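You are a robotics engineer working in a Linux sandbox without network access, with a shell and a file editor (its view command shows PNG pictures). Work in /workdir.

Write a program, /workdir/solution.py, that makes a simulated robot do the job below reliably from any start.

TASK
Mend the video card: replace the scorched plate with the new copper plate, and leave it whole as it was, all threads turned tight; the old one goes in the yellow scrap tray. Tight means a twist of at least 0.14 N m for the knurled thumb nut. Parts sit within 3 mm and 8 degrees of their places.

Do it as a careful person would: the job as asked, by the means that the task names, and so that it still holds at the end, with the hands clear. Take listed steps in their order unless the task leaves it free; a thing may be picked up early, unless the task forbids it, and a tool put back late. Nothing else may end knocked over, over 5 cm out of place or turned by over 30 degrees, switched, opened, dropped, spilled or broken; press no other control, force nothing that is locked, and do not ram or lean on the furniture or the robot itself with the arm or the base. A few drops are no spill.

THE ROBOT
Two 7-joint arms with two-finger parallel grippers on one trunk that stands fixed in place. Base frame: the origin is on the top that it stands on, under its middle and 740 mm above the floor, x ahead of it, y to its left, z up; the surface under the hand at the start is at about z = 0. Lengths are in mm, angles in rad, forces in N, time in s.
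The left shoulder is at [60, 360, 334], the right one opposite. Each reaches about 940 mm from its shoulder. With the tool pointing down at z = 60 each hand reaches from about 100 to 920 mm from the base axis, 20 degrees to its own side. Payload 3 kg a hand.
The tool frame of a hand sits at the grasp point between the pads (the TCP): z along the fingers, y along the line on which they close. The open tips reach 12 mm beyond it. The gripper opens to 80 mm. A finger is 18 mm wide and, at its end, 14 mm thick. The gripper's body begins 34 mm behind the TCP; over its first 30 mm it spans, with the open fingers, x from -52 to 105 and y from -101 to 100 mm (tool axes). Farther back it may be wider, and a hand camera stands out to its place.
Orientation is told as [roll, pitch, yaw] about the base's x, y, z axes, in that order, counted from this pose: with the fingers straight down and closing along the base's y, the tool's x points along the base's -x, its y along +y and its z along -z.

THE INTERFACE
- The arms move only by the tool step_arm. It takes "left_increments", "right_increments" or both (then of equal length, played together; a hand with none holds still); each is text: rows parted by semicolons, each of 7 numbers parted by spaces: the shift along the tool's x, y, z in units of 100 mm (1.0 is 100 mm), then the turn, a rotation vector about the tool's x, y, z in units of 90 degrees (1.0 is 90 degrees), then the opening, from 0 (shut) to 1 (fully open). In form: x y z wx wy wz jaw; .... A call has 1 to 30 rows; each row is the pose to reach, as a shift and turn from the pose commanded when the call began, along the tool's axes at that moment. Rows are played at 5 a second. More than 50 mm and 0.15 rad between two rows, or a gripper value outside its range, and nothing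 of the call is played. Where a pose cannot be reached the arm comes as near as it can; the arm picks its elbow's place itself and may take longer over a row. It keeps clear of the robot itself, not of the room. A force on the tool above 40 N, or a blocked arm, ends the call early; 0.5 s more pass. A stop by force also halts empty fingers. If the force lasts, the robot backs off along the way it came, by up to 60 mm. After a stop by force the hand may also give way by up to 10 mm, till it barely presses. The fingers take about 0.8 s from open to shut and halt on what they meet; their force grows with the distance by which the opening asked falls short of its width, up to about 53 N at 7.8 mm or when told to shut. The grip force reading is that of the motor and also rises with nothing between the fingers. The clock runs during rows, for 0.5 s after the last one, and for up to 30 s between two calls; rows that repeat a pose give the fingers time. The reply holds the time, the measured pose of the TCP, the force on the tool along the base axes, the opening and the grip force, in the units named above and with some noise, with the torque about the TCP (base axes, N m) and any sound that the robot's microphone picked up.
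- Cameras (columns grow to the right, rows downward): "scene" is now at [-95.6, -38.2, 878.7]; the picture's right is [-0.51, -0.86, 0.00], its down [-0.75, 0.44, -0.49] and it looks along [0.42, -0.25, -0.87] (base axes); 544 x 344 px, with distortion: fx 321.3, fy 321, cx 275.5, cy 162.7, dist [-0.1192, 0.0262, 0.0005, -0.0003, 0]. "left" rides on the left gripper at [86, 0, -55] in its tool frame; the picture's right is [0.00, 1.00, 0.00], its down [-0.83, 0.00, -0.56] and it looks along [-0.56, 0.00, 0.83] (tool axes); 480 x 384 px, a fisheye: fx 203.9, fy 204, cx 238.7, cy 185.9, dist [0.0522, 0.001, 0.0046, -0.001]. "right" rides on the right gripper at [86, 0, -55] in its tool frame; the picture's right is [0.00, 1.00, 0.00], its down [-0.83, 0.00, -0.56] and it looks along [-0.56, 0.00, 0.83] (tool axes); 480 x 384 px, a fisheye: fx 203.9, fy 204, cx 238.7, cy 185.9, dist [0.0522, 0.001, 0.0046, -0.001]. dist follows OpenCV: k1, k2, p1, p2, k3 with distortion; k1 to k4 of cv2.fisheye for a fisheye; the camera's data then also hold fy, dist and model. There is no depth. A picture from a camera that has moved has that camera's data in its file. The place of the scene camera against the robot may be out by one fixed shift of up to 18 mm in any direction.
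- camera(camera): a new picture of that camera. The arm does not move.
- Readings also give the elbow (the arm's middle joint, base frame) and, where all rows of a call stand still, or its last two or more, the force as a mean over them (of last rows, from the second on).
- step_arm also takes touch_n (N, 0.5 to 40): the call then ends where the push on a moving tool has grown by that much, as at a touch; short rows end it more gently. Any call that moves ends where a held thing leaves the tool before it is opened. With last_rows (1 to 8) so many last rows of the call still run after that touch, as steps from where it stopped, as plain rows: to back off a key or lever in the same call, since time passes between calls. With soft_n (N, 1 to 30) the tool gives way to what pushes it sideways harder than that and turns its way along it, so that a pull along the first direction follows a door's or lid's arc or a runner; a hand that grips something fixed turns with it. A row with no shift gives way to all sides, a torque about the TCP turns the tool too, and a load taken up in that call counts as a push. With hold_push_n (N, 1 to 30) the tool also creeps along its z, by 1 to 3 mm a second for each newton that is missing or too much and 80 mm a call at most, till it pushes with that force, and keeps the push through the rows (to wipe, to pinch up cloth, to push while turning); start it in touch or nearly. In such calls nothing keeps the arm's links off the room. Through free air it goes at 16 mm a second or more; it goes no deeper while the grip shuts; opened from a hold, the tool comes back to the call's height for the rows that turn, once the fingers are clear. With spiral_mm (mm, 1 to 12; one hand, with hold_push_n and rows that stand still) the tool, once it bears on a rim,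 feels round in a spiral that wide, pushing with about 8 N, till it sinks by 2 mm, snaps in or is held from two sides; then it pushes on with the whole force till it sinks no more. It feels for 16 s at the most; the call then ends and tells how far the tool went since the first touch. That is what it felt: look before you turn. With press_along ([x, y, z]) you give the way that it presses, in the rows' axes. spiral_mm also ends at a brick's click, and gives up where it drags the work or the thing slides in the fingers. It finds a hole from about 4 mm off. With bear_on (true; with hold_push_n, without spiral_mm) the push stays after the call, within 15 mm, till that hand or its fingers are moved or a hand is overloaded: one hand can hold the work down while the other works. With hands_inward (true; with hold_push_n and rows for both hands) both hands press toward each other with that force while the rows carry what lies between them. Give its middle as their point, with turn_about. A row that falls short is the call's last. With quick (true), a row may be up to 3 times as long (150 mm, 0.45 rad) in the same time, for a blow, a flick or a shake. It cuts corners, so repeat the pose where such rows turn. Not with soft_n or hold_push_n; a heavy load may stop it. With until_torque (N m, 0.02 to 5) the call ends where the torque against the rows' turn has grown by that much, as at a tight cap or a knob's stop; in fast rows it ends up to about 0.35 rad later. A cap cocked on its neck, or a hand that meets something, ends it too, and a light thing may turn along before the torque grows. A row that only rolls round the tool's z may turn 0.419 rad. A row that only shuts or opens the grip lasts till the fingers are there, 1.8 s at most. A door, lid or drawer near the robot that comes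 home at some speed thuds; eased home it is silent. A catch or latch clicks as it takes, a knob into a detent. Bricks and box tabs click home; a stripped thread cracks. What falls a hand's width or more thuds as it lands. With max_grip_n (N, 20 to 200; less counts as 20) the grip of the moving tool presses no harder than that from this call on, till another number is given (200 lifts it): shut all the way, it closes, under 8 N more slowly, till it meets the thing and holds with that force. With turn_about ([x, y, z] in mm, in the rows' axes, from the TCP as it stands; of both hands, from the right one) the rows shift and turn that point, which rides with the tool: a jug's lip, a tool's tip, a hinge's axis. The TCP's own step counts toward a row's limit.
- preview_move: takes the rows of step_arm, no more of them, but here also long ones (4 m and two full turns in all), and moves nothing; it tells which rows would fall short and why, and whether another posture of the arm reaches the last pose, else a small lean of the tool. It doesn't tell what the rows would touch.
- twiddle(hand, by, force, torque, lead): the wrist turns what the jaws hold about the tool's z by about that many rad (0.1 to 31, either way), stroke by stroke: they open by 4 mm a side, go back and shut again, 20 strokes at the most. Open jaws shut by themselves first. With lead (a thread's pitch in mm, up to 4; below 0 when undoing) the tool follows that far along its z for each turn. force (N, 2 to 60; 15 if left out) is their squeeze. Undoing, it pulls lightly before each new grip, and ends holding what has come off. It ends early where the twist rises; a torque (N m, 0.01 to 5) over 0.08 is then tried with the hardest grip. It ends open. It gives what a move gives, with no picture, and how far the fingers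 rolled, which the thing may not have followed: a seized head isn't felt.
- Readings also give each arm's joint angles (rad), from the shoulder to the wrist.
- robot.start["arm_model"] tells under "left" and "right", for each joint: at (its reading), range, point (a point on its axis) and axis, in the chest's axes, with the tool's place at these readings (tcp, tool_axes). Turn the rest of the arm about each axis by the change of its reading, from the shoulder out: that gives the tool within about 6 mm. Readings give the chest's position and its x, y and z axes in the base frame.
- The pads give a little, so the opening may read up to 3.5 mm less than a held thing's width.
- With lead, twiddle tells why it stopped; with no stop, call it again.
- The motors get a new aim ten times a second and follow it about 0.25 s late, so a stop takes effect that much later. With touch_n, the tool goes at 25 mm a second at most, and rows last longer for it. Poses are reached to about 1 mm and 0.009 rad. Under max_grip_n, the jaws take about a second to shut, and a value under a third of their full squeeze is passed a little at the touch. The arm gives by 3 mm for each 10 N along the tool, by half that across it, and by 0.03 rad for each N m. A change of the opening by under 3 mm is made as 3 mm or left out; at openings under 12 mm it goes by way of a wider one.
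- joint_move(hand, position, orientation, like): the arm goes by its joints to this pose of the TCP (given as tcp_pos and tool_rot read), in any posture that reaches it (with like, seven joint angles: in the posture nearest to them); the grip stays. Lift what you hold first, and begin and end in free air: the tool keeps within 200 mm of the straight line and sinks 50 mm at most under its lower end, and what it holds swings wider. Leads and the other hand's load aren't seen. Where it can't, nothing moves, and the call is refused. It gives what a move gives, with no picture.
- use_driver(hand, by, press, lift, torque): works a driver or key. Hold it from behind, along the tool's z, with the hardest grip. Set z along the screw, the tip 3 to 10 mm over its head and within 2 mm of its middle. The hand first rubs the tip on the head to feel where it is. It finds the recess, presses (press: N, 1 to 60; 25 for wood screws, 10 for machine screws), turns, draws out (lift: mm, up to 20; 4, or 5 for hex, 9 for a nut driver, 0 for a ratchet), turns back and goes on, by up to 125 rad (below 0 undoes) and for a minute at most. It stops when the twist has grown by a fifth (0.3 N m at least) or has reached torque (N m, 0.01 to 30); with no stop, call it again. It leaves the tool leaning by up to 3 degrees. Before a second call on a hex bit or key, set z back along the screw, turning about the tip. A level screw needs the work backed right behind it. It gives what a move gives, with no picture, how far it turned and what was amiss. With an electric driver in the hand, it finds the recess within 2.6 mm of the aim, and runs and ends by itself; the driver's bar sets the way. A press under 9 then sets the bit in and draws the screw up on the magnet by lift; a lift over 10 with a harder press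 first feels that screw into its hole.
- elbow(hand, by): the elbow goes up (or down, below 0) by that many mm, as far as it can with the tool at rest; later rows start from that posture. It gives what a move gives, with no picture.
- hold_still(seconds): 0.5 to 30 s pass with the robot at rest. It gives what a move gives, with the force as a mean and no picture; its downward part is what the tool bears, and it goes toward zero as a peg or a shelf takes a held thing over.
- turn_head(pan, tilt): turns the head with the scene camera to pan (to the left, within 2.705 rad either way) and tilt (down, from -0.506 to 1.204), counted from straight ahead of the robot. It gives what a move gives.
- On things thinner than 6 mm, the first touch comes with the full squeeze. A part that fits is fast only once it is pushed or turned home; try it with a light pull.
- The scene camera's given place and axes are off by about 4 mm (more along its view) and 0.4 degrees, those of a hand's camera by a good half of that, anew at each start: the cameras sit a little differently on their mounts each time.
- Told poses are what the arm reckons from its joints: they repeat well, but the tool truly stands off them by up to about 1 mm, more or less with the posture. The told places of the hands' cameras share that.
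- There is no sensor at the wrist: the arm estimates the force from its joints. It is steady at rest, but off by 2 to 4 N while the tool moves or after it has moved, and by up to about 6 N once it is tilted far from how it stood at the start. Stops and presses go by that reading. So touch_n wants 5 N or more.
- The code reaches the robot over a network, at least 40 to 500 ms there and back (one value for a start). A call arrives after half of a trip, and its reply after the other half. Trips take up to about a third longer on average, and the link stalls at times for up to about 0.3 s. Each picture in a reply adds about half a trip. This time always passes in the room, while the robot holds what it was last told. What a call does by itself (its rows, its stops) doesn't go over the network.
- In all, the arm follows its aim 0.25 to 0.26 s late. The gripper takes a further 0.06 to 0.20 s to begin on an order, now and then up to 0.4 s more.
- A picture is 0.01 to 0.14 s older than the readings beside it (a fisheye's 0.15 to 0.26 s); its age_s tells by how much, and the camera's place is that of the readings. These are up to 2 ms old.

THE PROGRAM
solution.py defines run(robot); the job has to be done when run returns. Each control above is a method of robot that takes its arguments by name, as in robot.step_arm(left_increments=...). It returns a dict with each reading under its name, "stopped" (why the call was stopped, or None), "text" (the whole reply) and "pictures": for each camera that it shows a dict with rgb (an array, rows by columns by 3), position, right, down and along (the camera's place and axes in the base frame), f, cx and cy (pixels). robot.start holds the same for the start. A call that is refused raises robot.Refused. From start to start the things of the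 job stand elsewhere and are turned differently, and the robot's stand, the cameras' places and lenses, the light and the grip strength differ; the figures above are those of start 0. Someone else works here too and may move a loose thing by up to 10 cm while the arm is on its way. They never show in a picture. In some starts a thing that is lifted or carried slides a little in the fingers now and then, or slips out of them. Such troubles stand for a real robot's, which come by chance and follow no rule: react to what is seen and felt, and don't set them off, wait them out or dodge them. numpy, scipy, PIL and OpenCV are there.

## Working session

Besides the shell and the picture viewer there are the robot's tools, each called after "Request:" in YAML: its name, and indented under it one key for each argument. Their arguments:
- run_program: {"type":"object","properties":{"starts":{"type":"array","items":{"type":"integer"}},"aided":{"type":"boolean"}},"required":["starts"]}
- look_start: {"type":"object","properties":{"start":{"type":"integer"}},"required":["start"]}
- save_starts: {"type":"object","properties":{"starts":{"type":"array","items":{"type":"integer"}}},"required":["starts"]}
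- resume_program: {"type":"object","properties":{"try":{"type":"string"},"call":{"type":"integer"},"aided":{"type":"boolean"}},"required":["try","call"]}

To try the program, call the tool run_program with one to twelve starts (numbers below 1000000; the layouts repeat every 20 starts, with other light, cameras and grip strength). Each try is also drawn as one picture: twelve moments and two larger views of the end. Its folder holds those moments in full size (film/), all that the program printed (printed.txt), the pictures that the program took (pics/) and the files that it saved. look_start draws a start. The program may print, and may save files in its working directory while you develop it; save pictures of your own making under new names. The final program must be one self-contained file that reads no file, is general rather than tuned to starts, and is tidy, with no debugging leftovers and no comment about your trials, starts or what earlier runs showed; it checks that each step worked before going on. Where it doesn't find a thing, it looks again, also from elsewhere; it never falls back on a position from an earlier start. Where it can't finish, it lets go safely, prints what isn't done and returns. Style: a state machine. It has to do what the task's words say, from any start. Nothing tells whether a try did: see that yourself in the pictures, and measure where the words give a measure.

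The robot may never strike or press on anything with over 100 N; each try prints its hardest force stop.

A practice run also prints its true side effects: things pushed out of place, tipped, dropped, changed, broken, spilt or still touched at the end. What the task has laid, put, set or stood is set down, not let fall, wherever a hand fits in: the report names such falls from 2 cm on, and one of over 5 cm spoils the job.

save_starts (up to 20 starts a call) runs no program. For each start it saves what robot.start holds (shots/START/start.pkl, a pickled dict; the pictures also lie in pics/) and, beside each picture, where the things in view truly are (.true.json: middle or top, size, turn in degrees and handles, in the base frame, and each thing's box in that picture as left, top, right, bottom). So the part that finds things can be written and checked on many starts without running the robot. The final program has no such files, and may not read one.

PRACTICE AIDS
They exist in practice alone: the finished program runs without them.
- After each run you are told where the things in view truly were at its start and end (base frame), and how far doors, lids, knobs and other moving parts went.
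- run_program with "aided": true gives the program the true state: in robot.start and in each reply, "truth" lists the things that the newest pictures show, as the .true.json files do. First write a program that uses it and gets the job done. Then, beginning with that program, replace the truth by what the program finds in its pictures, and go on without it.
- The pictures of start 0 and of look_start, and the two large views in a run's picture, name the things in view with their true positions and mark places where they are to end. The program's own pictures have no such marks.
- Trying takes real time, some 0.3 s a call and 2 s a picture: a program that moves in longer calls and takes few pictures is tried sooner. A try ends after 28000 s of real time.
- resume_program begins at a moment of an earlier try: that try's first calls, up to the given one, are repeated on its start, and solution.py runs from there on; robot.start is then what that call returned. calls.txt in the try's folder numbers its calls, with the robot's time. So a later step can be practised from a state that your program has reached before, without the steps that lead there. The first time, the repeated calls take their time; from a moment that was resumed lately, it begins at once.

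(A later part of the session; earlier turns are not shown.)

```bash
cd /workdir; cat src/60_handling.py
```

```text
# ----------------------------------------------------------------------------- looking round and handling parts

OVERVIEW_HEIGHT = 325.0
HAND_UNDERSIDE = np.vstack([grid((-30, 0, 30), np.linspace(-100, 100, 9), -34).reshape(-1, 3),
                            grid((-9, 9), (-40, -20, 20, 40), 12).reshape(-1, 3), [(87, 0, -41), (105, 0, -41)]])
DETOURS = [(0, 0), (4, 60), (4, -60), (8, 130), (8, -130)]
FIRM_HOLD = 2.5
STRAINING_TWIST = 0.6
RIM_DEPTH = 3.5
FINGER_ROOM = 2.4
STEEPEST_TOOL = 1.3
NUT_LIFT = 15.0
THREAD_PITCH = 0.7
FLAT_ANGLE = math.pi / 4
CORNER_CLIMB = 0.8
TURNING_GAP = 32.0
TURNINGS = [(0, 5, 0.0), (1, 4, 0.0), (3, 3, 0.0), (7, 2, 0.0), (10, 2, 0.2), (10, 2, -0.2),
            (17, 1, 0.0), (19, 1, 0.25), (19, 1, -0.25)]  # (cost, flats in a stroke, pitch)


def underside_with(part, grip):
    """The points of the hand and of the part that it holds which may come lowest, in the tool's frame."""
    return np.vstack([HAND_UNDERSIDE, carry(inv(grip), part.kind.body)])


def squared(held, grip):
    """How a part sits once the pads have shut on it: they leave it only its shift and turn in their plane."""
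    off = held @ grip
    return pose(off[:3, 3] * (1, 0, 1), turn_of(off) * (0, 1, 0)) @ inv(grip)


class Handling:
    """The working arm's skills: to look round, and to pick up, carry, set down, insert and turn parts."""

    def __init__(self, arm, room):
        self.arm, self.room = arm, room
        self.carried = None
        self.held, self.width, self.least_width = np.eye(4), 0.0, 0.0
        self.misses = []
        self.pocket = np.eye(4)
        self.chance = np.random.default_rng(0)
        self.variety = 0.0

    def varied(self, options):
        """Options by their cost, which after a trouble is shaken a little so that the next try differs."""
        return cheapest_first((cost + self.variety * self.chance.random(), *rest) for cost, *rest in options)

    def look_round(self, centre, height):
        """Views of a point from above it, or as near as the arm gets, with the hand turned four ways."""
        arm, options = self.arm, []
        yaw, offsets = yaw_of(arm.tool @ FINGERS_DOWN), (0, -40, 40, -90, 90, -150, 150)
        for x, y, turn, lift in itertools.product(offsets, offsets, (0, -1, 1), (0, 50)):
            tool = level(centre[0] + x, centre[1] + y, height + lift, yaw + turn) @ FINGERS_DOWN
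            options.append((math.hypot(x, y) * 25 / height + abs(turn) + lift / 5, [tool], None))
        arm.get_ready(self.varied(options), wanted=3)
        arm.set_jaw(80)
        views, stand = [arm.look()], arm.joints
        for turn in (1, 2, 3, -1, -2, -3):
            posture = stand + np.eye(7)[6] * turn * 1.35 * np.sign(stand[6] + 0.8)
            if len(views) < 4 and self.room.slack(arm.hand, posture, travelling=True) > 0 and arm.travel(posture):
                arm.set_jaw(80)
                views.append(arm.look())
        return views

    def is_at_pocket(self, tool):
        return gap(self.pocket, tool)[0] < 22

    def clears_rim(self, tool):
        """The plate's pocket has notches for the fingers in two sides; elsewhere they must stay above its rim."""
        local = inv(self.pocket) @ tool
        tips = carry(local, [(-9, 0, 12), (9, 0, 12)])
        return not self.is_at_pocket(tool) or abs(local[1, 1]) > 0.9 or tips[:, 2].min() > -RIM_DEPTH

    def may_end_at(self, tool):
        return self.clears_rim(tool) and tilt_of(tool) < STEEPEST_TOOL

    def opening_for(self, part, place, grip):
        """The widest opening that leaves the fingers room round a part, and how much room that is."""
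        width = part.kind.width_in(grip)
        openings = (part.kind.opening_round(width), width + 10, width + 6)
        rooms = [min(self.room.finger_room(self.arm.hand, place @ grip, opening, part.name), (opening - width) / 2, 4)
                 for opening in openings]
        best = np.argmax(np.round(rooms, 1))
        return openings[best], rooms[best]

    def taking_cost(self, part, place, grip):
        """What speaks against taking a part there with a grip; inf if it can't be done. Troubles make it bolder."""
        hand, tool = self.arm.hand, place @ grip
        if not self.clears_rim(tool) or self.room.hand_slack([tool])[0] <= 0:
            return math.inf
        want = max(0.0, FINGER_ROOM - self.opening_for(part, place, grip)[1])
        misses = sum(np.less(gap(tool, missed), (4, 0.1)).all() for missed in self.misses)
        if misses > 2 or want > FINGER_ROOM + min(1.0, self.variety / 8):
            return math.inf
        return 8 * want + 14 * misses if self.room.can_reach(hand, way_up(hand, tool)[::-1]) else math.inf

    def takes_easily(self, part, place, grip):
        return self.room.hand_slack([place @ grip])[0] > 2 * AMPLE_SLACK and self.taking_cost(part, place, grip) < 5

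    def choices(self, part, grips, targets, start=None):
        """Grips and targets that the hand has room for, as (cost, want of room, grip, target, first and last pose)."""
        for grip_cost, grip in grips:
            first = part.place @ grip if start is None else start
            grip_cost += self.taking_cost(part, part.place, grip) if start is None else 0.0
            if grip_cost == math.inf:
                continue
            lasts = [target @ grip for _, target in targets]
            for (target_cost, target), last, slack in zip(targets, lasts, self.room.hand_slack(lasts)):
                want = max(0.0, AMPLE_SLACK - slack)
                if slack > (0 if start is None else -4) and self.may_end_at(last):
                    yield grip_cost + target_cost + want + 3 * gap(first, last)[1], want, grip, target, first, last

    def skims(self, part, grips, targets, start=None):
        """The ways to bring a part low over the table, from where it lies or from a tool's pose that holds it."""
        room, hand = self.room, self.arm.hand
        choices = [(cost + detour_cost, detour, *rest) for cost, *rest in self.choices(part, grips, targets, start)
                   for detour_cost, detour in DETOURS]
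        for cost, detour, want, grip, target, first, last in self.varied(choices)[:2500]:
            chord = last[:2, 3] - first[:2, 3]
            aside = np.array([-chord[1], chord[0]]) * detour / max(norm(chord), 60)
            way = room.skim([first, shifted(blend(first, last, 0.5), *aside), last], underside_with(part, grip))
            if room.tall_slack(carry_each(way, carry(inv(grip), part.kind.body)), -2.0).min() > 0:
                lead_in = way_up(hand, first)[::-1] if start is None else [first]
                yield cost - want, lead_in + way + way_up(hand, last), (grip, target, way)

    def way_down(self, part, grip, tool):
        """Poses from the height of travel down to a tool's; near the table they keep a held part straight."""
        above = self.room.skim([tool], underside_with(part, grip))[0]
        rise = TRAVEL_HEIGHT - above[2, 3]
        return [raised(self.arm.hand, above, rise * share) for share in (1, 0.6, 0.3) if rise > 0] + [above, tool]

    def can_come_down(self, part, grip, tool):
        with self.room.carrying(part.kind, grip):
            return self.room.can_reach(self.arm.hand, self.way_down(part, grip, tool))

    def grips_for(self, part, targets):
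        """The grips with which a part can come down on one of the targets."""
        return [grip for _, grip in part.kind.grips
                if any(self.may_end_at(target @ grip) and self.can_come_down(part, grip, target @ grip)
                       for _, target in targets)]

    def lifts(self, part, grips, targets):
        """The ways to lift a part high, with grips that can come down on a target from there."""
        usable = []
        for cost, _, grip, target, first, last in self.varied(self.choices(part, grips, targets))[:600]:
            if not any(grip is known for known in usable) and self.can_come_down(part, grip, last):
                usable.append(grip)
                lead_in = way_up(self.arm.hand, first)[:0:-1]
                yield cost, lead_in + self.way_down(part, grip, first)[::-1], (grip, target, None)

    def confirm(self, part, within=7.0):
        """Looks whether a part lies where it is thought to, and notes its exact place."""
        place, quality = part.kind.fit([self.arm.look()], part.place)
        distance, angle = gap(place, part.place)
        if quality < part.kind.sure or distance > within or angle > 0.15:
            raise Trouble(f'the {part.name} is not where it was')
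        if distance > part.kind.blur:
            part.place = place

    def straddle(self, part, grip):
        """From above a part, brings the open fingers round it. A first touch may be just a swing of the reading."""
        arm, kind = self.arm, part.kind
        arm.hover(part.place @ grip, kind.depth + 22, jaw=kind.opening / 80, rest=2)
        self.confirm(part)
        target, self.width = part.place @ grip, kind.width_in(grip)
        self.least_width = min(self.width, kind.size[1]) - 5
        opening = self.opening_for(part, part.place, grip)[0]
        arm.hover(target, kind.depth + 10, jaw=opening / 80, rest=3 * (opening != kind.opening))
        if not any(arm.hover(target, 0, speed=15, rest=1, touch_n=7) for _ in range(2)):
            self.misses.append(target)
            raise Trouble(f'the fingers met something at the {part.name}')
        arm.settle(target, close=0.5)

    def holds(self):
        return self.least_width < self.arm.width < self.width + 0.8

    def shut_on(self, part):
        """Shuts the fingers on a part; where they meet the pocket's rim, they try a little higher."""
        arm, opening = self.arm, self.arm.width
        for _ in range(4):
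            if arm.shut():
                if not self.is_at_pocket(arm.tool) or arm.width < self.width - 0.1:
                    break
            arm.set_jaw(opening)
            arm.move(shifted(arm.aim, z=0.6), rest=2)
        if not self.holds():
            self.misses.append(arm.aim)
            arm.set_jaw(opening)
            raise Trouble(f'the fingers missed the {part.name}')

    def fetch(self, part, targets, spare=False):
        """Picks a part up with a grip that lets it be brought to one of the targets; gives how far it slid."""
        arm, grips = self.arm, part.kind.grips + part.kind.spare_grips * spare
        self.room.low.pop(part.name, None)
        try:
            try:
                grip = arm.get_ready(self.skims(part, grips, targets))[0]
            except NoWay:
                grip = arm.get_ready(self.lifts(part, grips, targets))[0]
            self.straddle(part, grip)
            self.shut_on(part)
        finally:
            part.put(part.place)
        if arm.width < self.width - 5:  # the pads have turned it into line with them
            grip = min((plain for _, plain in part.kind.grips), key=lambda plain: gap(plain, grip)[1])
        return self.take_hold(part, grip)

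    def take_hold(self, part, grip):
        """Notes how a part that the fingers have shut on sits, and lifts it; gives how far it slid."""
        self.held = squared(inv(self.arm.tool) @ part.place, grip)
        self.carried, part.fitted = part, False
        del self.room.low[part.name]
        return self.lift()

    def clear_pose(self):
        """The pose straight above the tool's in which the held part is clear of what is round it."""
        return self.room.skim([self.arm.aim], underside_with(self.carried, inv(self.held)))[0]

    def lift(self):
        """Lifts the held part clear, or lets it be if it is caught; gives how far it slid."""
        arm, part, start = self.arm, self.carried, self.arm.aim
        arm.move(self.clear_pose(), speed=25, rest=1, touch_n=14, max_grip_n=FULL_GRIP)
        if arm.stopped and self.holds():
            arm.lower(arm.aim[2, 3] - start[2, 3] + 1)
            self.release()
            raise Trouble(f'the {part.name} does not come away')
        self.check_hold()
        return self.slide()

    def check_hold(self):
        part = self.carried
        part.place = self.arm.tool @ self.held
        if not self.holds():
            self.carried = None
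            raise Trouble(f'the {part.name} slipped out of the fingers')

    def hanging(self):
        """How the held part would sit had it slid down to the fingers' tips."""
        return inv(self.arm.tool) @ shifted(self.arm.tool @ self.held, z=-self.carried.kind.depth)

    def allow_for(self, held):
        """Notes that the held part sits otherwise, and lifts it straight up till it is clear again."""
        self.held = held
        self.arm.move(self.clear_pose(), speed=25, rest=2)
        self.check_hold()

    def slide(self):
        """Looks at the held part and notes how it sits; gives how far it has slid, inf where that doesn't show."""
        kind = self.carried.kind
        place, quality = kind.fit_held(self.arm.look(), self.arm.tool @ self.held)
        held = squared(inv(self.arm.tool) @ place, inv(self.held))
        slid = norm(carry(held, kind.underside) - carry(self.held, kind.underside), axis=-1).max()
        if quality < (kind.sure_held or kind.sure) or gap(held, self.held)[0] > kind.depth:
            held, slid = self.hanging(), math.inf
        if slid > FIRM_HOLD:
            self.allow_for(held)
        return slid

    def bring(self, targets):
        """Carries the held part to above one of the targets, and gives that."""
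        arm, part, grip = self.arm, self.carried, inv(self.held)
        try:
            _, target, way = arm.way_on(self.skims(part, [(0, grip)], targets, arm.aim))
        except NoWay:
            arm.rise()
            self.check_hold()
            ways = ((cost, self.way_down(part, grip, target @ grip) + way_up(arm.hand, target @ grip), target)
                    for cost, target in targets if self.may_end_at(target @ grip))
            try:
                with self.room.carrying(part.kind, grip):
                    target = arm.get_ready(self.varied(ways))
            finally:
                self.check_hold()
            way = self.room.skim([target @ grip], underside_with(part, grip))
        arrived = arm.move(*way, speed=110, rest=2)
        self.check_hold()
        if not arrived:
            self.allow_for(self.hanging())
            raise Trouble(f'the {part.name} was held up on its way')
        return target

    def height_over(self, target):
        return (self.arm.tool @ self.held)[2, 3] - target[2, 3]

    def set_down(self, target):
        """Lowers the held part till it stands on something, and lets go."""
        arm = self.arm
        height = self.height_over(target)
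        touched = arm.lower(max(height + 15, arm.aim[2, 3] - 5), 6, free=height - 10)
        self.check_hold()
        if not touched or self.height_over(target) > 11:
            self.room.low[f'blocked {len(self.room.low)}'] = Box(target, self.carried.kind.size)
            raise Trouble(f'the {self.carried.name} did not come to stand')
        self.release()

    def open_fingers(self):
        """Opens the fingers clear of whatever may be between them."""
        if self.arm.jaw * 80 < self.width + 5:
            self.arm.set_jaw(max(self.arm.width, self.width) + 8)

    def release(self):
        arm, part = self.arm, self.carried
        part.put(arm.tool @ self.held)
        self.carried = None
        arm.set_jaw(part.kind.opening_round(self.width))
        if part.kind.righted is not None:
            arm.move(arm.aim @ level(0, 0, -25), speed=25)
        arm.rise(speed=70, rest=2)

    def insert(self, target, entry, play, squeeze=FULL_GRIP):
        """Lowers the held part into a seat that begins so high above its target; if it isn't home, lifts it out."""
        arm, part = self.arm, self.carried
        ready = shifted(target, z=entry + 4) @ inv(self.held)
        arm.move(shifted(ready, z=4), ready, speed=40, rest=1, touch_n=7, max_grip_n=squeeze)
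        arm.settle(ready, lever=part.kind.size[0] / 2)
        if not arm.lower(min(entry + 8, 12)):
            arm.lower(entry - 4, free=entry - 18)
        self.check_hold()
        if self.height_over(target) > play:
            arm.feel_round(3 + min(self.variety / 8, 2))
            if abs(arm.twist) > STRAINING_TWIST:
                arm.give_way()
                arm.lower(4)
            self.check_hold()
        if self.height_over(target) > play:
            self.lift()
            raise Trouble(f'the {part.name} does not go into its place')

    def take_up_turning(self, nut, way):
        """Brings the open fingers round a nut with the most room to turn; gives the grip and the stroke."""
        options = []
        for (cost, flats, pitch), yaw in itertools.product(TURNINGS, np.linspace(0, 2 * math.pi, 48, endpoint=False)):
            grip, stroke = grip_pose(yaw, NUT.depth, 0, pitch), way * flats * FLAT_ANGLE
            tool = nut.place @ grip
            turning = [tool] + rolled(tool, stroke)
            want = max(0.0, AMPLE_SLACK - self.room.hand_slack(turning).min())
            turning = turning[:-1:2] + turning[-1:]
            path = way_up(self.arm.hand, tool)[:0:-1] + turning + turning[-2::-1]
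            way_off = turning[1:] + way_up(self.arm.hand, shifted(turning[-1], z=NUT_LIFT)) if way < 0 else []
            options.append((cost + want, path + way_off, (grip, stroke)))
        grip, stroke = self.arm.get_ready(self.varied(options))
        self.straddle(nut, grip)
        return grip, stroke

    def rolled_from(self, start, stroke):
        """How far the tool stands from the start of a stroke, clockwise."""
        return wrap(yaw_of(start) - yaw_of(self.arm.aim) - stroke / 2) + stroke / 2

    def turn(self, nut, start, stroke, squeeze):
        """Shuts the fingers on a nut and turns it as far as its thread leads.

        Gives the start of the next stroke, moved to where the nut has drawn the hand, and whether this one was whole.
        The nut draws it only along the line on which the fingers close.
        """
        arm, top = self.arm, nut.place[2, 3]
        rise = np.clip(top - stroke * THREAD_PITCH / (2 * math.pi), NUT_TOP, NUT_LOOSE_TOP) - top
        tools = [start] + rolled(start, stroke, rise)
        if squeeze == FULL_GRIP:
            arm.play([(start, 0.0)], max_grip_n=SOFT_GRIP)
        whole = arm.play([(tool, 0.0) for tool in tools + tools[-1:]], max_grip_n=squeeze)
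        if whole and not self.holds():
            raise Trouble(f'the fingers missed the {nut.name}')
        rise *= np.clip(self.rolled_from(start, stroke) / stroke, 0, 1)
        nut.put(shifted(nut.place, z=rise))
        closing = arm.tool[:2, 1]
        drawn = closing * np.clip(0.4 * (arm.tool - start)[:2, 3] @ closing, -0.6, 0.6)
        return shifted(start, *drawn, rise), whole

    def twist_withstood(self, start, stroke, squeeze):
        """Makes a stroke in small steps; gives the twist that the nut stands fast against, or 0 if it turns along.

        A nut that stands fast spreads the fingers as the pads climb its corners, and there the twist is greatest.
        Its reading is noisy and drifts, so it is a mean, counted from the reading with open fingers.
        """
        arm, widths, twists = self.arm, [], []
        angles = np.linspace(0, stroke, 1 + math.ceil(stroke / TURN_STEP))[1:]
        arm.play([(start, 0.0)], max_grip_n=SOFT_GRIP)
        for tools in [[start] * 3] + [rolled(start, angle)[-1:] for angle in angles]:
            if not arm.play([(tool, 0.0) for tool in tools], max_grip_n=squeeze):
                break
            widths.append(arm.width)
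            twists.append(arm.twist)
        arm.set_jaw(TURNING_GAP)
        spread, twists = np.diff(widths), np.array(twists[1:]) - arm.twist
        self.wind_back(start, stroke)
        climbing = spread > 0.15
        return twists[climbing].mean() if spread[climbing].sum() > CORNER_CLIMB else 0.0

    def wind_back(self, start, stroke):
        """Opens the fingers and rolls back to the start of a stroke."""
        for _ in range(3):
            tools = [self.arm.aim] + rolled(start, self.rolled_from(start, stroke))[::-1] + [start]
            if self.arm.play([(tool, TURNING_GAP / 80) for tool in tools]):
                return
        raise Trouble('the hand was held up at the nut')
```

```bash
cd /workdir; cat src/30_planner.py; cat dev/reachmc.py; cat tmp/mc110.txt tmp/mc170.txt
```

```text
# ----------------------------------------------------------------------------- keeping clear

COLUMNS = np.array([(66.0, -354.0), (66.0, 354.0)])
COLUMN_KEEP_OUT = 98.5
MAST_BAR = Box(level(-16, 0, 104), (178, 54, 18))
BASE_FEET = [Box(level(-30, y, 80), (130, 150, 80)) for y in (-360, 360)]
NEAR_BALLS, FAR_BALLS, MOVING_BALLS, HAND_BALLS = BALL_LINK <= 2, BALL_LINK >= 4, BALL_LINK >= 2, BALL_LINK == 7
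SELF_PAIRS = (BALL_LINK[NEAR_BALLS, None] < 2) | (BALL_LINK[FAR_BALLS] > 4)
SELF_MARGINS = np.choose(BALL_LINK[FAR_BALLS] - 4, (32, 11, 0, 19))
SELF_GAPS = BALL_RADIUS[NEAR_BALLS, None] + BALL_RADIUS[FAR_BALLS] + SELF_MARGINS
UNSEEN_HEIGHT = 285.0
WORK_RADIUS = 550.0
TRAVEL_HEIGHT = 115.0
TRAVEL_TILT = 0.68
AMPLE_SLACK = 16.0
ROUTE_MARGINS = (15, 10, 4)
WRIST_ROOM = 206.0
COLUMN_ROOM = 235.0
JOINT_WEIGHTS = np.array([1, 1, 1, 1, 0.7, 0.7, 0.25])


def cheapest_first(options):
    return sorted(options, key=lambda option: option[0])


def distances(a, b):
    square = (a * a).sum(-1)[..., :, None] + (b * b).sum(-1)[..., None, :] - 2 * a @ np.swapaxes(b, -1, -2)
    return np.sqrt(np.maximum(square, 0))


def mast_distance(points):
    x, y, z = np.moveaxis(points, -1, 0)
    radius = np.hypot(x, y)
    foot = np.hypot(np.maximum(radius - 50, 0), np.maximum(z - 48, 0))
    neck = np.hypot(np.maximum(radius - 40, 0), np.maximum(z - 120, 0))
    pole = np.hypot(x + 0.22 * np.maximum(z - 100, 0), y) - 28
    return np.minimum(np.minimum(foot, neck), np.minimum(pole, MAST_BAR.distance(points)))


def leaned(tool, towards, angle):
    """A tool's pose turned about its grasp point so that its back moves towards a level direction."""
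    axis = np.cross((0, 0, 1), towards)
    return pose(tool[:3, 3], max(angle, 0.0) * axis / max(norm(axis), 1e-9)) @ level(*-tool[:3, 3]) @ tool


def raised(hand, tool, rise):
    """A tool's pose lifted, and righted if it lies very flat.

    It first keeps to the plane of its pads. Near the arm's own column it moves out once it is clear,
    and leans to give the wrist room.
    """
    tool = shifted(tool, *-tool[:2, 1] * tool[2, 1] / (1.01 - tool[2, 1] ** 2) * np.clip(rise, 0, 35))
    away = (tool[:3, 3] - shoulder(hand)) * (1, 1, 0)
    top = shifted(tool, *away[:2] / norm(away) * np.clip(min(rise - 35, COLUMN_ROOM - norm(away)), 0, None), rise)
    top = leaned(top, top[:3, 2], (tilt_of(top) - TRAVEL_TILT) * np.clip(rise / 35, 0, 1))
    out = (carry(top, (0, 0, -TOOL_LENGTH)) - shoulder(hand)) * (1, 1, 0)
    return leaned(top, out, min(min(rise, top[2, 3] - 70) / 100, (WRIST_ROOM - norm(out)) / TOOL_LENGTH))


def way_up(hand, tool):
    """Poses from a tool's up to the height of travel."""
    rise = max(TRAVEL_HEIGHT - tool[2, 3], 35)
    return [raised(hand, tool, rise * share) for share in (0, 0.3, 0.62, 1)]


def unsteadiness(hand, postures, tools):
    """The cost of coming near a singular posture low over the table: there the force readings run wild."""
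    low = [tool[2, 3] < TRAVEL_HEIGHT - 20 for tool in tools]
    if not any(low):
        return 0.0
    jacobians = jacobian_of(*link_frames(follow(hand, postures, tools)[:, low]))
    return 500 * np.maximum(0.055 - np.linalg.svd(jacobians, compute_uv=False)[..., -1].min(-1), 0)


@dataclasses.dataclass
class Load:
    """What a hand carries: its points in the tool's frame, the tool's pose when it is level, how far it may lean."""

    points: np.ndarray
    upright: np.ndarray
    lean: float


NO_LOAD = Load(np.zeros((0, 3)), FINGERS_DOWN, 0.75)


class Room:
    """What the arms keep clear of: the robot itself, the table and the things seen on it.

    Away from the place of work, and everywhere until that has been seen, they stay high.
    """

    def __init__(self):
        self.work = None
        self.tall = []
        self.low = {}
        self.joints = {}
        self.load = NO_LOAD
        self.trail = {hand: np.zeros((0, 7)) for hand in SIDE}

    @contextlib.contextmanager
    def carrying(self, kind, grip):
        self.load = Load(carry(inv(grip), kind.body), pose(turn=turn_of(grip)), kind.lean)
        try:
            yield
        finally:
            self.load = NO_LOAD

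    def tall_slack(self, balls, radius):
        """By how many mm balls are clear of the robot's fixed parts and the tall things, beyond the margins."""
        parts = [mast_distance(balls) - 7]
        parts += [np.maximum(norm(balls[..., :2] - column, axis=-1) - COLUMN_KEEP_OUT, balls[..., 2] - 190)
                  for column in COLUMNS]
        parts += [foot.distance(balls) - 20 for foot in BASE_FEET]
        parts += [solid.distance(balls) - 8 for solid in self.tall]
        return (np.minimum.reduce(parts) - radius).min(-1)

    def fixed_slack(self, balls, radius):
        """The same for all that doesn't move."""
        underside = balls[..., 2] - radius
        seen = -1000.0 if self.work is None else WORK_RADIUS - norm(balls[..., :2] - self.work, axis=-1) - radius
        parts = [np.maximum(underside - UNSEEN_HEIGHT, seen), 4 * (underside - 12)]
        parts += [5 * (solid.distance(balls) - radius) for solid in self.low.values()]
        return np.minimum(np.minimum.reduce(parts).min(-1), self.tall_slack(balls, radius))

    def pieces(self, but=None):
        return [piece for name, solid in self.low.items() if name != but for piece in solid.pieces]

    def finger_room(self, hand, tool, opening, but):
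        """By how many mm the open fingers miss the table and all things but one as they come down to a pose."""
        fingers = np.vstack([(FINGER + (0, opening / 2, 0)) * (1, side, 1) for side in (1, -1)])
        points = carry_each([raised(hand, tool, rise) for rise in (1, 10, 20)], fingers)
        return min(points[..., 2].min(), *(piece.distance(points).min() for piece in self.pieces(but)))

    def hand_slack(self, tools):
        return self.fixed_slack(carry_each(tools, BALL_CENTRE[HAND_BALLS]), BALL_RADIUS[HAND_BALLS])

    def slack(self, hand, joints, travelling=False):
        """By how many mm postures are clear of everything, beyond the margins."""
        joints = np.asarray(joints, float)
        load = self.load
        balls, held = arm_shape(hand, np.nan_to_num(joints), np.vstack([load.upright[2, :3], (0, 0, 0), load.points]))
        moving, radius = balls[..., MOVING_BALLS, :], BALL_RADIUS[MOVING_BALLS]
        own = distances(balls[..., NEAR_BALLS, :], balls[..., FAR_BALLS, :]) - SELF_GAPS
        partner = arm_shape(other(hand), self.joints[other(hand)])[0]
        ends = np.sort(200 * np.minimum(joints - JOINT_LOW, JOINT_HIGH - joints) - 8, -1)
        parts = [
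            ends[..., 0] if travelling else np.maximum(ends[..., 0], np.minimum(ends[..., 1] - 10, 9)),
            100 * (joints[..., 3] - 0.5),
            own[..., SELF_PAIRS].min(-1),
            ((distances(moving, partner) - BALL_RADIUS).min(-1) - radius - 25).min(-1),
            self.fixed_slack(moving, radius),
        ]
        if travelling:
            up, tcp = held[..., 0, 2] - held[..., 1, 2], held[..., 1, :]
            parts += [self.fixed_slack(held[..., 1:, :], np.r_[20.0, np.zeros(len(load.points))])]
            parts += [3 * (tcp[..., 2] - TRAVEL_HEIGHT + 12), 200 * (load.lean - np.arccos(np.clip(up, -1, 1)))]
            parts += [solid.distance(tcp) - 55 for solid in self.tall]
        return np.where(np.isnan(joints).any(-1), -1000.0, np.minimum.reduce(parts))

    def slack_along(self, hand, postures, tools):
        return self.slack(hand, follow(hand, postures, tools)).min(-1)

    def starts_for(self, hand, tools, most=24):
        """Postures at the first of close tool poses that can follow the rest, with their least slack."""
        postures = postures_at(hand, tools[0])
        postures = postures[np.abs(postures[:, 2]) < 2.3]
        slack = self.slack(hand, postures, travelling=True)
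        postures, slack = postures[slack > 0], slack[slack > 0]
        keep = np.unique(np.linspace(0, len(postures) - 1, min(most, len(postures))).astype(int))
        postures, slack = postures[keep], slack[keep]
        if len(postures) and len(tools) > 1:
            slack = np.minimum(slack, self.slack_along(hand, postures, tools[1:]))
        return postures[slack > 0], slack[slack > 0]

    def plans(self, hand, options, wanted, from_here=False):
        """The best of the (cost, path, detail) options, which come cheapest first, as (posture, path, detail)."""
        joints, found, merits, effort = self.joints[hand], [], [], 0
        least = -4.0 if from_here else 0.0
        for cost, path, detail in options:
            better = sum(merit > AMPLE_SLACK - cost - 3 for merit in merits)
            if better >= wanted or effort > (25 if better else 60 if found else 120):
                break
            tools = densify(path, 30, 0.3)
            if self.hand_slack(tools or path).min() <= least:
                continue
            effort += 1
            if from_here:
                postures, slack = joints[None], self.slack_along(hand, [joints], tools)
            else:
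                postures, slack = self.starts_for(hand, path[:1] + tools)
            if len(slack) and slack.max() > least:
                merit = np.minimum(slack, AMPLE_SLACK) + 0.02 * np.minimum(slack, 60) - cost
                merit -= unsteadiness(hand, postures, tools)
                merits.append(merit.max())
                losses = 1.5 * np.abs(postures - joints) @ JOINT_WEIGHTS - merit
                found += [(loss, (posture, path, detail)) for loss, posture in zip(losses, postures)]
        return [plan for _, plan in cheapest_first(found)]

    def can_stand(self, hand, tool):
        return self.hand_slack([tool])[0] > 0 and (self.slack(hand, postures_at(hand, tool, 0.08)) > 0).any()

    def can_reach(self, hand, path):
        """Whether the arm can follow a path that begins at the height of travel."""
        return self.hand_slack(path).min() > 0 and len(self.starts_for(hand, path[:1] + densify(path, 30, 0.3))[0]) > 0

    def free_ones(self, hand, postures, margin):
        return postures[self.slack(hand, postures, travelling=True) > margin + 1]

    def free_between(self, hand, a, b, margin):
        span = np.abs(b - a).max()
        share = np.linspace(0, 1, 3 + int(span / 0.04))
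        slack = self.slack(hand, a + share[:, None] * (b - a), travelling=True)
        near_ends = np.minimum(min(slack[0] - 2, 0) + 40 * span * share,
                               min(slack[-1] - 2, 0) + 40 * span * (1 - share))
        return (slack >= np.minimum(near_ends, margin)).all()

    def waypoints(self, hand, start, goal, seed):
        """Free postures round two ends and between them, the more and the farther out the higher the seed."""
        chance = np.random.default_rng(seed)
        ends = [tool_pose(hand, start), tool_pose(hand, goal)]
        ways = [(0, 0, 1)] + [(math.cos(yaw), math.sin(yaw), 0.3) for yaw in np.arange(8) * math.pi / 4 + seed]
        groups = [(3, follow(hand, [end], [shifted(tool, *30 * i * np.array(way)) for i in range(1, 9)])[0, 1::2])
                  for end, tool in zip((start, goal), ends) for way in ways]
        for end in (start, goal):
            groups += [(12, end + chance.normal(0, spread, (150, 7))) for spread in (0.1, 0.25)]
        between, load = [], self.load
        for share in chance.random(80 + 80 * seed):
            position = ends[0][:3, 3] + share * (ends[1] - ends[0])[:3, 3] + chance.normal(0, 140 + 40 * seed, 3)
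            position[2] = max(position[2] if load is NO_LOAD or seed else 0, TRAVEL_HEIGHT + 50 * chance.random())
            lean = chance.normal(0, (load.lean / 3, load.lean / 3, 0))
            tool = pose(position, lean) @ level(0, 0, 0, 7 * chance.random()) @ load.upright
            between.append(postures_at(hand, tool, 0.1))
        between = chance.permutation(np.concatenate(between))[:1200 + 1200 * seed]
        if tilt_of(load.upright) < load.lean / 4:
            between[:, 6] = start[6] + chance.uniform(-0.2, 1.2, len(between)) * (goal - start)[6]
            between[:, 6] += chance.normal(0, 0.4 + 0.3 * seed, len(between))
        groups.append((220 + 120 * seed, between))
        return np.concatenate([self.free_ones(hand, group, ROUTE_MARGINS[seed])[:count] for count, group in groups])

    def remember(self, hand, postures):
        """Adds the postures of a route to the arm's trail, so that a narrow way is found again."""
        for posture in postures:
            if not (np.abs(self.trail[hand][-3:] - posture).max(-1) < 0.03).any():
                self.trail[hand] = np.vstack([self.trail[hand][-200:], posture])

    def route(self, hand, start, goal, seed=0):
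        """Postures that lead from one to another by straight joint moves, or None."""
        margin = ROUTE_MARGINS[seed]
        if seed == 0 and self.free_between(hand, start, goal, margin):
            self.remember(hand, (start, goal))
            return [goal]
        trail = self.free_ones(hand, self.trail[hand], margin - 6)
        nodes = np.vstack([start, goal, trail, self.waypoints(hand, start, goal, seed)])
        length = norm((nodes[:, None] - nodes) * JOINT_WEIGHTS, axis=-1)
        cost = length + 0.3 * length ** 2 + 0.3
        steps = 2 + np.arange(len(trail) - 1)
        cost[steps, steps + 1] = cost[steps + 1, steps] = cost[steps, steps + 1] / (1 + 4 * seed)
        cost[0, 1] = 0
        free = set()
        for _ in range(600):
            before = dijkstra(cost, indices=0, return_predecessors=True)[1]
            if before[1] < 0:
                return None
            chain = [1]
            while chain[0] != 0:
                chain.insert(0, before[chain[0]])
            edges = [edge for edge in zip(chain, chain[1:]) if edge not in free]
            for i, j in edges:
                if self.free_between(hand, nodes[i], nodes[j], margin):
                    free.add((i, j))
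                else:
                    cost[i, j] = cost[j, i] = 0
            if free.issuperset(edges):
                self.remember(hand, nodes[chain])
                return list(nodes[chain[1:]])
        return None

    def height_under(self, points, margin):
        """The top of the highest low thing near each point."""
        tops = [np.where(solid.ground_distance(points) < margin, solid.top, 0.0) for solid in self.low.values()]
        return np.maximum.reduce(tops + [np.zeros(points.shape[:-1])])

    def skim(self, path, underside):
        """A path's poses, each set as low as lets points of the tool's frame pass over the things on the table."""
        tools = path[:1] + densify(path, 20, 0.2)
        points = carry_each(tools, underside)
        lifts = (np.maximum(self.height_under(points, 30) + 11, 38) - points[..., 2]).max(-1)
        heights = np.array([tool[2, 3] for tool in tools]) + lifts
        steps = np.arange(len(tools))
        heights = (heights - 15 * np.abs(steps[:, None] - steps)).max(-1)
        return [at_height(tool, z) for tool, z in zip(tools, heights)]


exec(open('/workdir/dev/dry.py').read().split("if __name__=='__main__' and")[0])
ELBOW_ROOM=float(os.environ.get('ER',ELBOW_ROOM))
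EXTRA=Kind((30, 20, 19), 2 * math.pi, (18, 12), pale, lying_nut_outline, (any_colour, whiteness),
   spares=[(level(-3 * math.sin(turn), 0, 0, turn), width, ((cost, 15, 0, -0.2),(cost, 15, 0, -0.42)))
                         for turn, width, cost in zip(np.arange(0, 8) * math.pi / 8, (20,26, 29, 29, 24, 29, 29, 26),
                                                      (20,24, 30, 26, 18, 26, 30, 24))])
LYING_NUT.spare_widths.update(EXTRA.spare_widths)
rng=np.random.default_rng(0)
for i in map(int,sys.argv[1].split(',')):
    job,card=dry(i,until=State.SET_NUT,verbose=False); h=job.hand; hand=job.arm.hand
    job.room.joints={s:REST.copy() for s in SIDE}
    for nut in job.nuts:
        p0=nut.place.copy(); res=[]
        job.room.low.pop(nut.name,None)
        for k in range(48):
            a=k*6.283/48; r=rng.uniform(70,105)
            place=level(p0[0,3]+r*math.cos(a),p0[1,3]+r*math.sin(a),19,rng.uniform(0,6.28))
            if min(s.ground_distance(place[:3,3]) for s in list(job.room.low.values())+job.room.tall)<15 or norm(place[:2,3]-COLUMNS,axis=-1).min()<85 or norm(place[:2,3])<62: continue
            nut.kind=LYING_NUT; nut.place=place
            def ok(grips): return any(h.taking_cost(nut,place,g)<math.inf for _,g in grips)
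            h.variety=8
            c='p' if ok(LYING_NUT.grips) else 's' if ok(LYING_NUT.spare_grips) else 'x' if ok(EXTRA.spare_grips) else None
            if c is None:
                h.arm=job.arms[other(hand)]; c='o' if ok(LYING_NUT.grips+LYING_NUT.spare_grips+EXTRA.spare_grips) else 'N'; h.arm=job.arms[hand]
            res.append(c)
        print('   ',i,hand,nut.name,p0[:2,3].round(),'slack %.0f'%job.room.tall_slack(p0[None,:3,3]*(1,1,0)+(0,0,90),0),{c:res.count(c) for c in 'psxoN'},flush=True)
        nut.kind=NUT; nut.put(p0)
8 left SET_NUT n/12/15/3s n/2/17/4s n/0/34/5s F+/5/9/12s F+/0/4/1s F+/3/6/5s n/4/17/3s n/4/19/6s n/2/19/4s n/1/22/1s F+/5/9/3s
    8 left first nut [315. -95.] slack 162 {'p': 27, 's': 0, 'x': 0, 'o': 0, 'N': 0}
    8 left second nut [345. 325.] slack 108 {'p': 35, 's': 8, 'x': 0, 'o': 0, 'N': 0}
0 right SET_NUT F-/20/8/3s F+/12/9/4s F+/0/9/9s F+/3/9/13s F+/0/9/1s F+/4/9/7s F-/11/6/3s F-/2/7/5s n/7/6/3s n/3/9/4s n/4/9/4s
    0 right first nut [ 350. -445.] slack 117 {'p': 20, 's': 6, 'x': 0, 'o': 0, 'N': 0}
    0 right second nut [ 335. -130.] slack 179 {'p': 36, 's': 4, 'x': 0, 'o': 0, 'N': 0}
2 right SET_NUT F-/18/8/3s F+/12/9/6s F+/0/6/10s F+/3/9/12s F+/0/9/1s F+/4/9/7s F-/11/6/3s F-/2/3/4s n/6/17/2s n/3/9/3s n/5/9/5s
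    2 right first nut [ 350. -445.] slack 98 {'p': 17, 's': 2, 'x': 0, 'o': 0, 'N': 2}
    2 right second nut [ 335. -130.] slack 175 {'p': 38, 's': 2, 'x': 0, 'o': 0, 'N': 0}
11 right SET_NUT F+/16/15/2s F+/4/8/11s F+/0/8/13s F+/4/9/5s F+/0/9/1s F+/8/-8/9s F+/3/8/3s n/6/18/4s n/3/9/2s !F-/10/5/32s !F+/11/9/4s
    11 right first nut [ 365. -545.] slack 127 {'p': 24, 's': 7, 'x': 0, 'o': 0, 'N': 0}
    11 right second nut [ 245. -170.] slack 158 {'p': 35, 's': 4, 'x': 0, 'o': 0, 'N': 0}
18 right SET_NUT F+/20/17/3s F+/4/9/4s F+/0/9/8s F+/4/3/8s F+/0/5/6s F+/7/4/8s F-/15/7/6s n/9/6/5s n/3/17/2s F-/10/4/4s !F-/14/8/4s
    18 right first nut [ 275. -525.] slack 147 {'p': 14, 's': 6, 'x': 0, 'o': 0, 'N': 0}
    18 right second nut [155. -60.] slack 81 {'p': 36, 's': 5, 'x': 0, 'o': 0, 'N': 7}
6 left SET_NUT F+/15/11/1s F+/1/9/11s F+/0/9/8s F+/3/9/14s F+/0/8/1s F+/5/-8/4s F+/3/9/4s F-/12/9/5s n/9/7/2s n/3/9/4s n/3/8/2s
    6 left first nut [375. 480.] slack 235 {'p': 48, 's': 0, 'x': 0, 'o': 0, 'N': 0}
    6 left second nut [216. 576.] slack 169 {'p': 48, 's': 0, 'x': 0, 'o': 0, 'N': 0}
9 left SET_NUT F+/15/11/1s F+/1/9/10s F+/0/8/8s F+/3/9/12s F+/0/9/1s F+/4/6/5s F+/3/9/5s F-/10/9/4s n/13/1/9s n/7/8/4s n/2/7/3s
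    9 left first nut [417. 332.] slack 145 {'p': 27, 's': 9, 'x': 0, 'o': 0, 'N': 0}
    9 left second nut [406. 406.] slack 192 {'p': 42, 's': 1, 'x': 0, 'o': 0, 'N': 0}
19 right FIT_NEW_PLATE copper plate TROUBLE the fingers met something at the copper plate SHORT ['move', 'hover', '<genexpr>', 'straddle'] 4/6 [ 113. -136.   26.] [-1.83 -0.28  2.86  2.82 -2.11 -0.09 -1.55] SHORT ['move', 'hover', '<genexpr>', 'straddle'] 0/2 [ 113. -136.   26.] [-1.83 -0.28  2.86  2.82 -2.11 -0.09 -1.55] 2s
19 right SET_NUT n/12/26/2s F+/5/9/11s F+/0/9/2s n/6/19/3s n/0/21/0s n/4/13/2s n/2/12/1s F-/5/14/5s <right> F-/10/9/4s n/5/12/2s n/2/13/2s
    19 right first nut [ 315. -195.] slack 138 {'p': 26, 's': 6, 'x': 0, 'o': 0, 'N': 0}
    19 right second nut [ 90. 150.] slack 107 {'p': 24, 's': 11, 'x': 4, 'o': 2, 'N': 3}
16 right UNDO_NUT1 second nut TROUBLE the arm found no way 2s
16 left SET_NUT F+/14/16/1s n/3/12/3s n/0/16/10s <left> n/11/18/6s n/0/13/0s n/1/7/3s n/2/10/2s n/3/9/6s n/6/6/3s n/2/9/1s n/2/7/1s
    16 left first nut [265. -39.] slack 185 {'p': 31, 's': 0, 'x': 0, 'o': 0, 'N': 0}
    16 left second nut [ 180. -188.] slack 103 {'p': 24, 's': 0, 'x': 1, 'o': 0, 'N': 7}
8 left SET_NUT n/12/15/2s n/2/17/4s n/0/34/6s F+/5/9/11s F+/0/2/2s F+/2/6/7s n/4/17/2s n/4/19/5s n/2/19/3s n/1/22/2s F+/5/9/2s
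    8 left first nut [ 270. -125.] slack 207 {'p': 18, 's': 0, 'x': 0, 'o': 0, 'N': 0}
    8 left second nut [ 75. 145.] slack 111 {'p': 11, 's': 6, 'x': 3, 'o': 7, 'N': 9}
0 right SET_NUT F-/20/8/2s F+/12/9/4s F+/0/9/9s F+/3/9/12s F+/0/9/1s F-/10/8/4s F-/2/-8/4s F-/3/7/5s n/7/6/3s n/2/9/3s n/4/9/3s
    0 right first nut [ 305. -460.] slack 155 {'p': 15, 's': 5, 'x': 0, 'o': 0, 'N': 0}
    0 right second nut [ 335. -175.] slack 172 {'p': 33, 's': 3, 'x': 0, 'o': 0, 'N': 0}
2 right SET_NUT F-/18/8/3s F+/12/9/4s F+/0/9/10s F+/4/9/17s F+/0/9/1s F-/11/9/5s F-/1/-8/3s F-/3/1/4s n/6/17/2s n/3/9/3s n/3/9/3s
    2 right first nut [ 260. -655.] slack 260 {'p': 30, 's': 2, 'x': 0, 'o': 0, 'N': 0}
    2 right second nut [ 215. -100.] slack 153 {'p': 35, 's': 2, 'x': 0, 'o': 0, 'N': 0}
11 right SET_NUT F+/16/15/2s F+/4/8/10s F+/0/8/11s F+/3/9/3s F+/0/9/1s F+/7/2/7s F+/2/-8/7s n/6/18/4s n/3/9/3s !F+/15/5/7s F+/3/2/2s
    11 right first nut [ 260. -575.] slack 196 {'p': 18, 's': 1, 'x': 0, 'o': 0, 'N': 0}
    11 right second nut [ 230. -140.] slack 171 {'p': 43, 's': 3, 'x': 0, 'o': 0, 'N': 0}
18 right SET_NUT F+/20/17/3s F+/4/9/3s F+/0/9/8s F+/5/3/9s F+/0/5/5s F+/9/3/4s F-/15/3/5s n/9/6/4s n/3/17/2s F-/10/4/5s !F-/17/8/9s
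    18 right first nut [ 110. -705.] slack 255 {'p': 41, 's': 0, 'x': 0, 'o': 0, 'N': 0}
    18 right second nut [215. -60.] slack 130 {'p': 43, 's': 5, 'x': 0, 'o': 0, 'N': 0}
6 left SET_NUT F+/15/11/2s F+/1/9/11s F+/0/1/6s F+/4/9/14s F+/0/9/1s F+/5/9/3s F+/3/9/4s F-/11/9/4s n/9/7/2s n/3/9/3s n/3/8/2s
    6 left first nut [396. 502.] slack 263 {'p': 48, 's': 0, 'x': 0, 'o': 0, 'N': 0}
    6 left second nut [237. 576.] slack 181 {'p': 48, 's': 0, 'x': 0, 'o': 0, 'N': 0}
9 left SET_NUT F+/15/11/2s F+/1/9/12s F+/0/1/5s F+/4/9/13s F+/0/9/1s F+/5/9/3s F+/3/9/4s F-/11/9/4s n/13/1/11s n/13/9/14s n/8/8/2s
    9 left first nut [396. 502.] slack 261 {'p': 47, 's': 1, 'x': 0, 'o': 0, 'N': 0}
    9 left second nut [237. 576.] slack 181 {'p': 48, 's': 0, 'x': 0, 'o': 0, 'N': 0}
19 right FIT_NEW_PLATE copper plate TROUBLE the fingers met something at the copper plate SHORT ['move', 'hover', '<genexpr>', 'straddle'] 4/6 [ 113. -136.   26.] [-1.83 -0.28  2.86  2.82 -2.11 -0.09 -1.55] SHORT ['move', 'hover', '<genexpr>', 'straddle'] 0/2 [ 113. -136.   26.] [-1.83 -0.28  2.86  2.82 -2.11 -0.09 -1.55] 2s
19 right SET_NUT n/12/26/2s F+/5/9/10s F+/0/9/2s n/7/19/3s n/0/21/0s n/4/13/2s n/2/12/2s F-/5/14/5s <right> F-/6/14/2s n/5/12/2s n/2/13/2s
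    19 right first nut [ 300. -195.] slack 151 {'p': 29, 's': 1, 'x': 0, 'o': 0, 'N': 0}
    19 right second nut [ 90. 150.] slack 107 {'p': 24, 's': 11, 'x': 4, 'o': 2, 'N': 3}
16 right UNDO_NUT1 second nut TROUBLE the arm found no way 3s
16 left SET_NUT F+/14/16/1s n/3/12/3s n/0/16/10s <left> n/11/18/6s n/0/19/0s n/2/7/2s n/2/16/1s n/3/9/6s n/6/6/3s n/1/16/1s n/2/7/1s
    16 left first nut [265. -39.] slack 185 {'p': 31, 's': 0, 'x': 0, 'o': 0, 'N': 0}
    16 left second nut [424.  -7.] slack 344 {'p': 40, 's': 0, 'x': 0, 'o': 0, 'N': 0}
```

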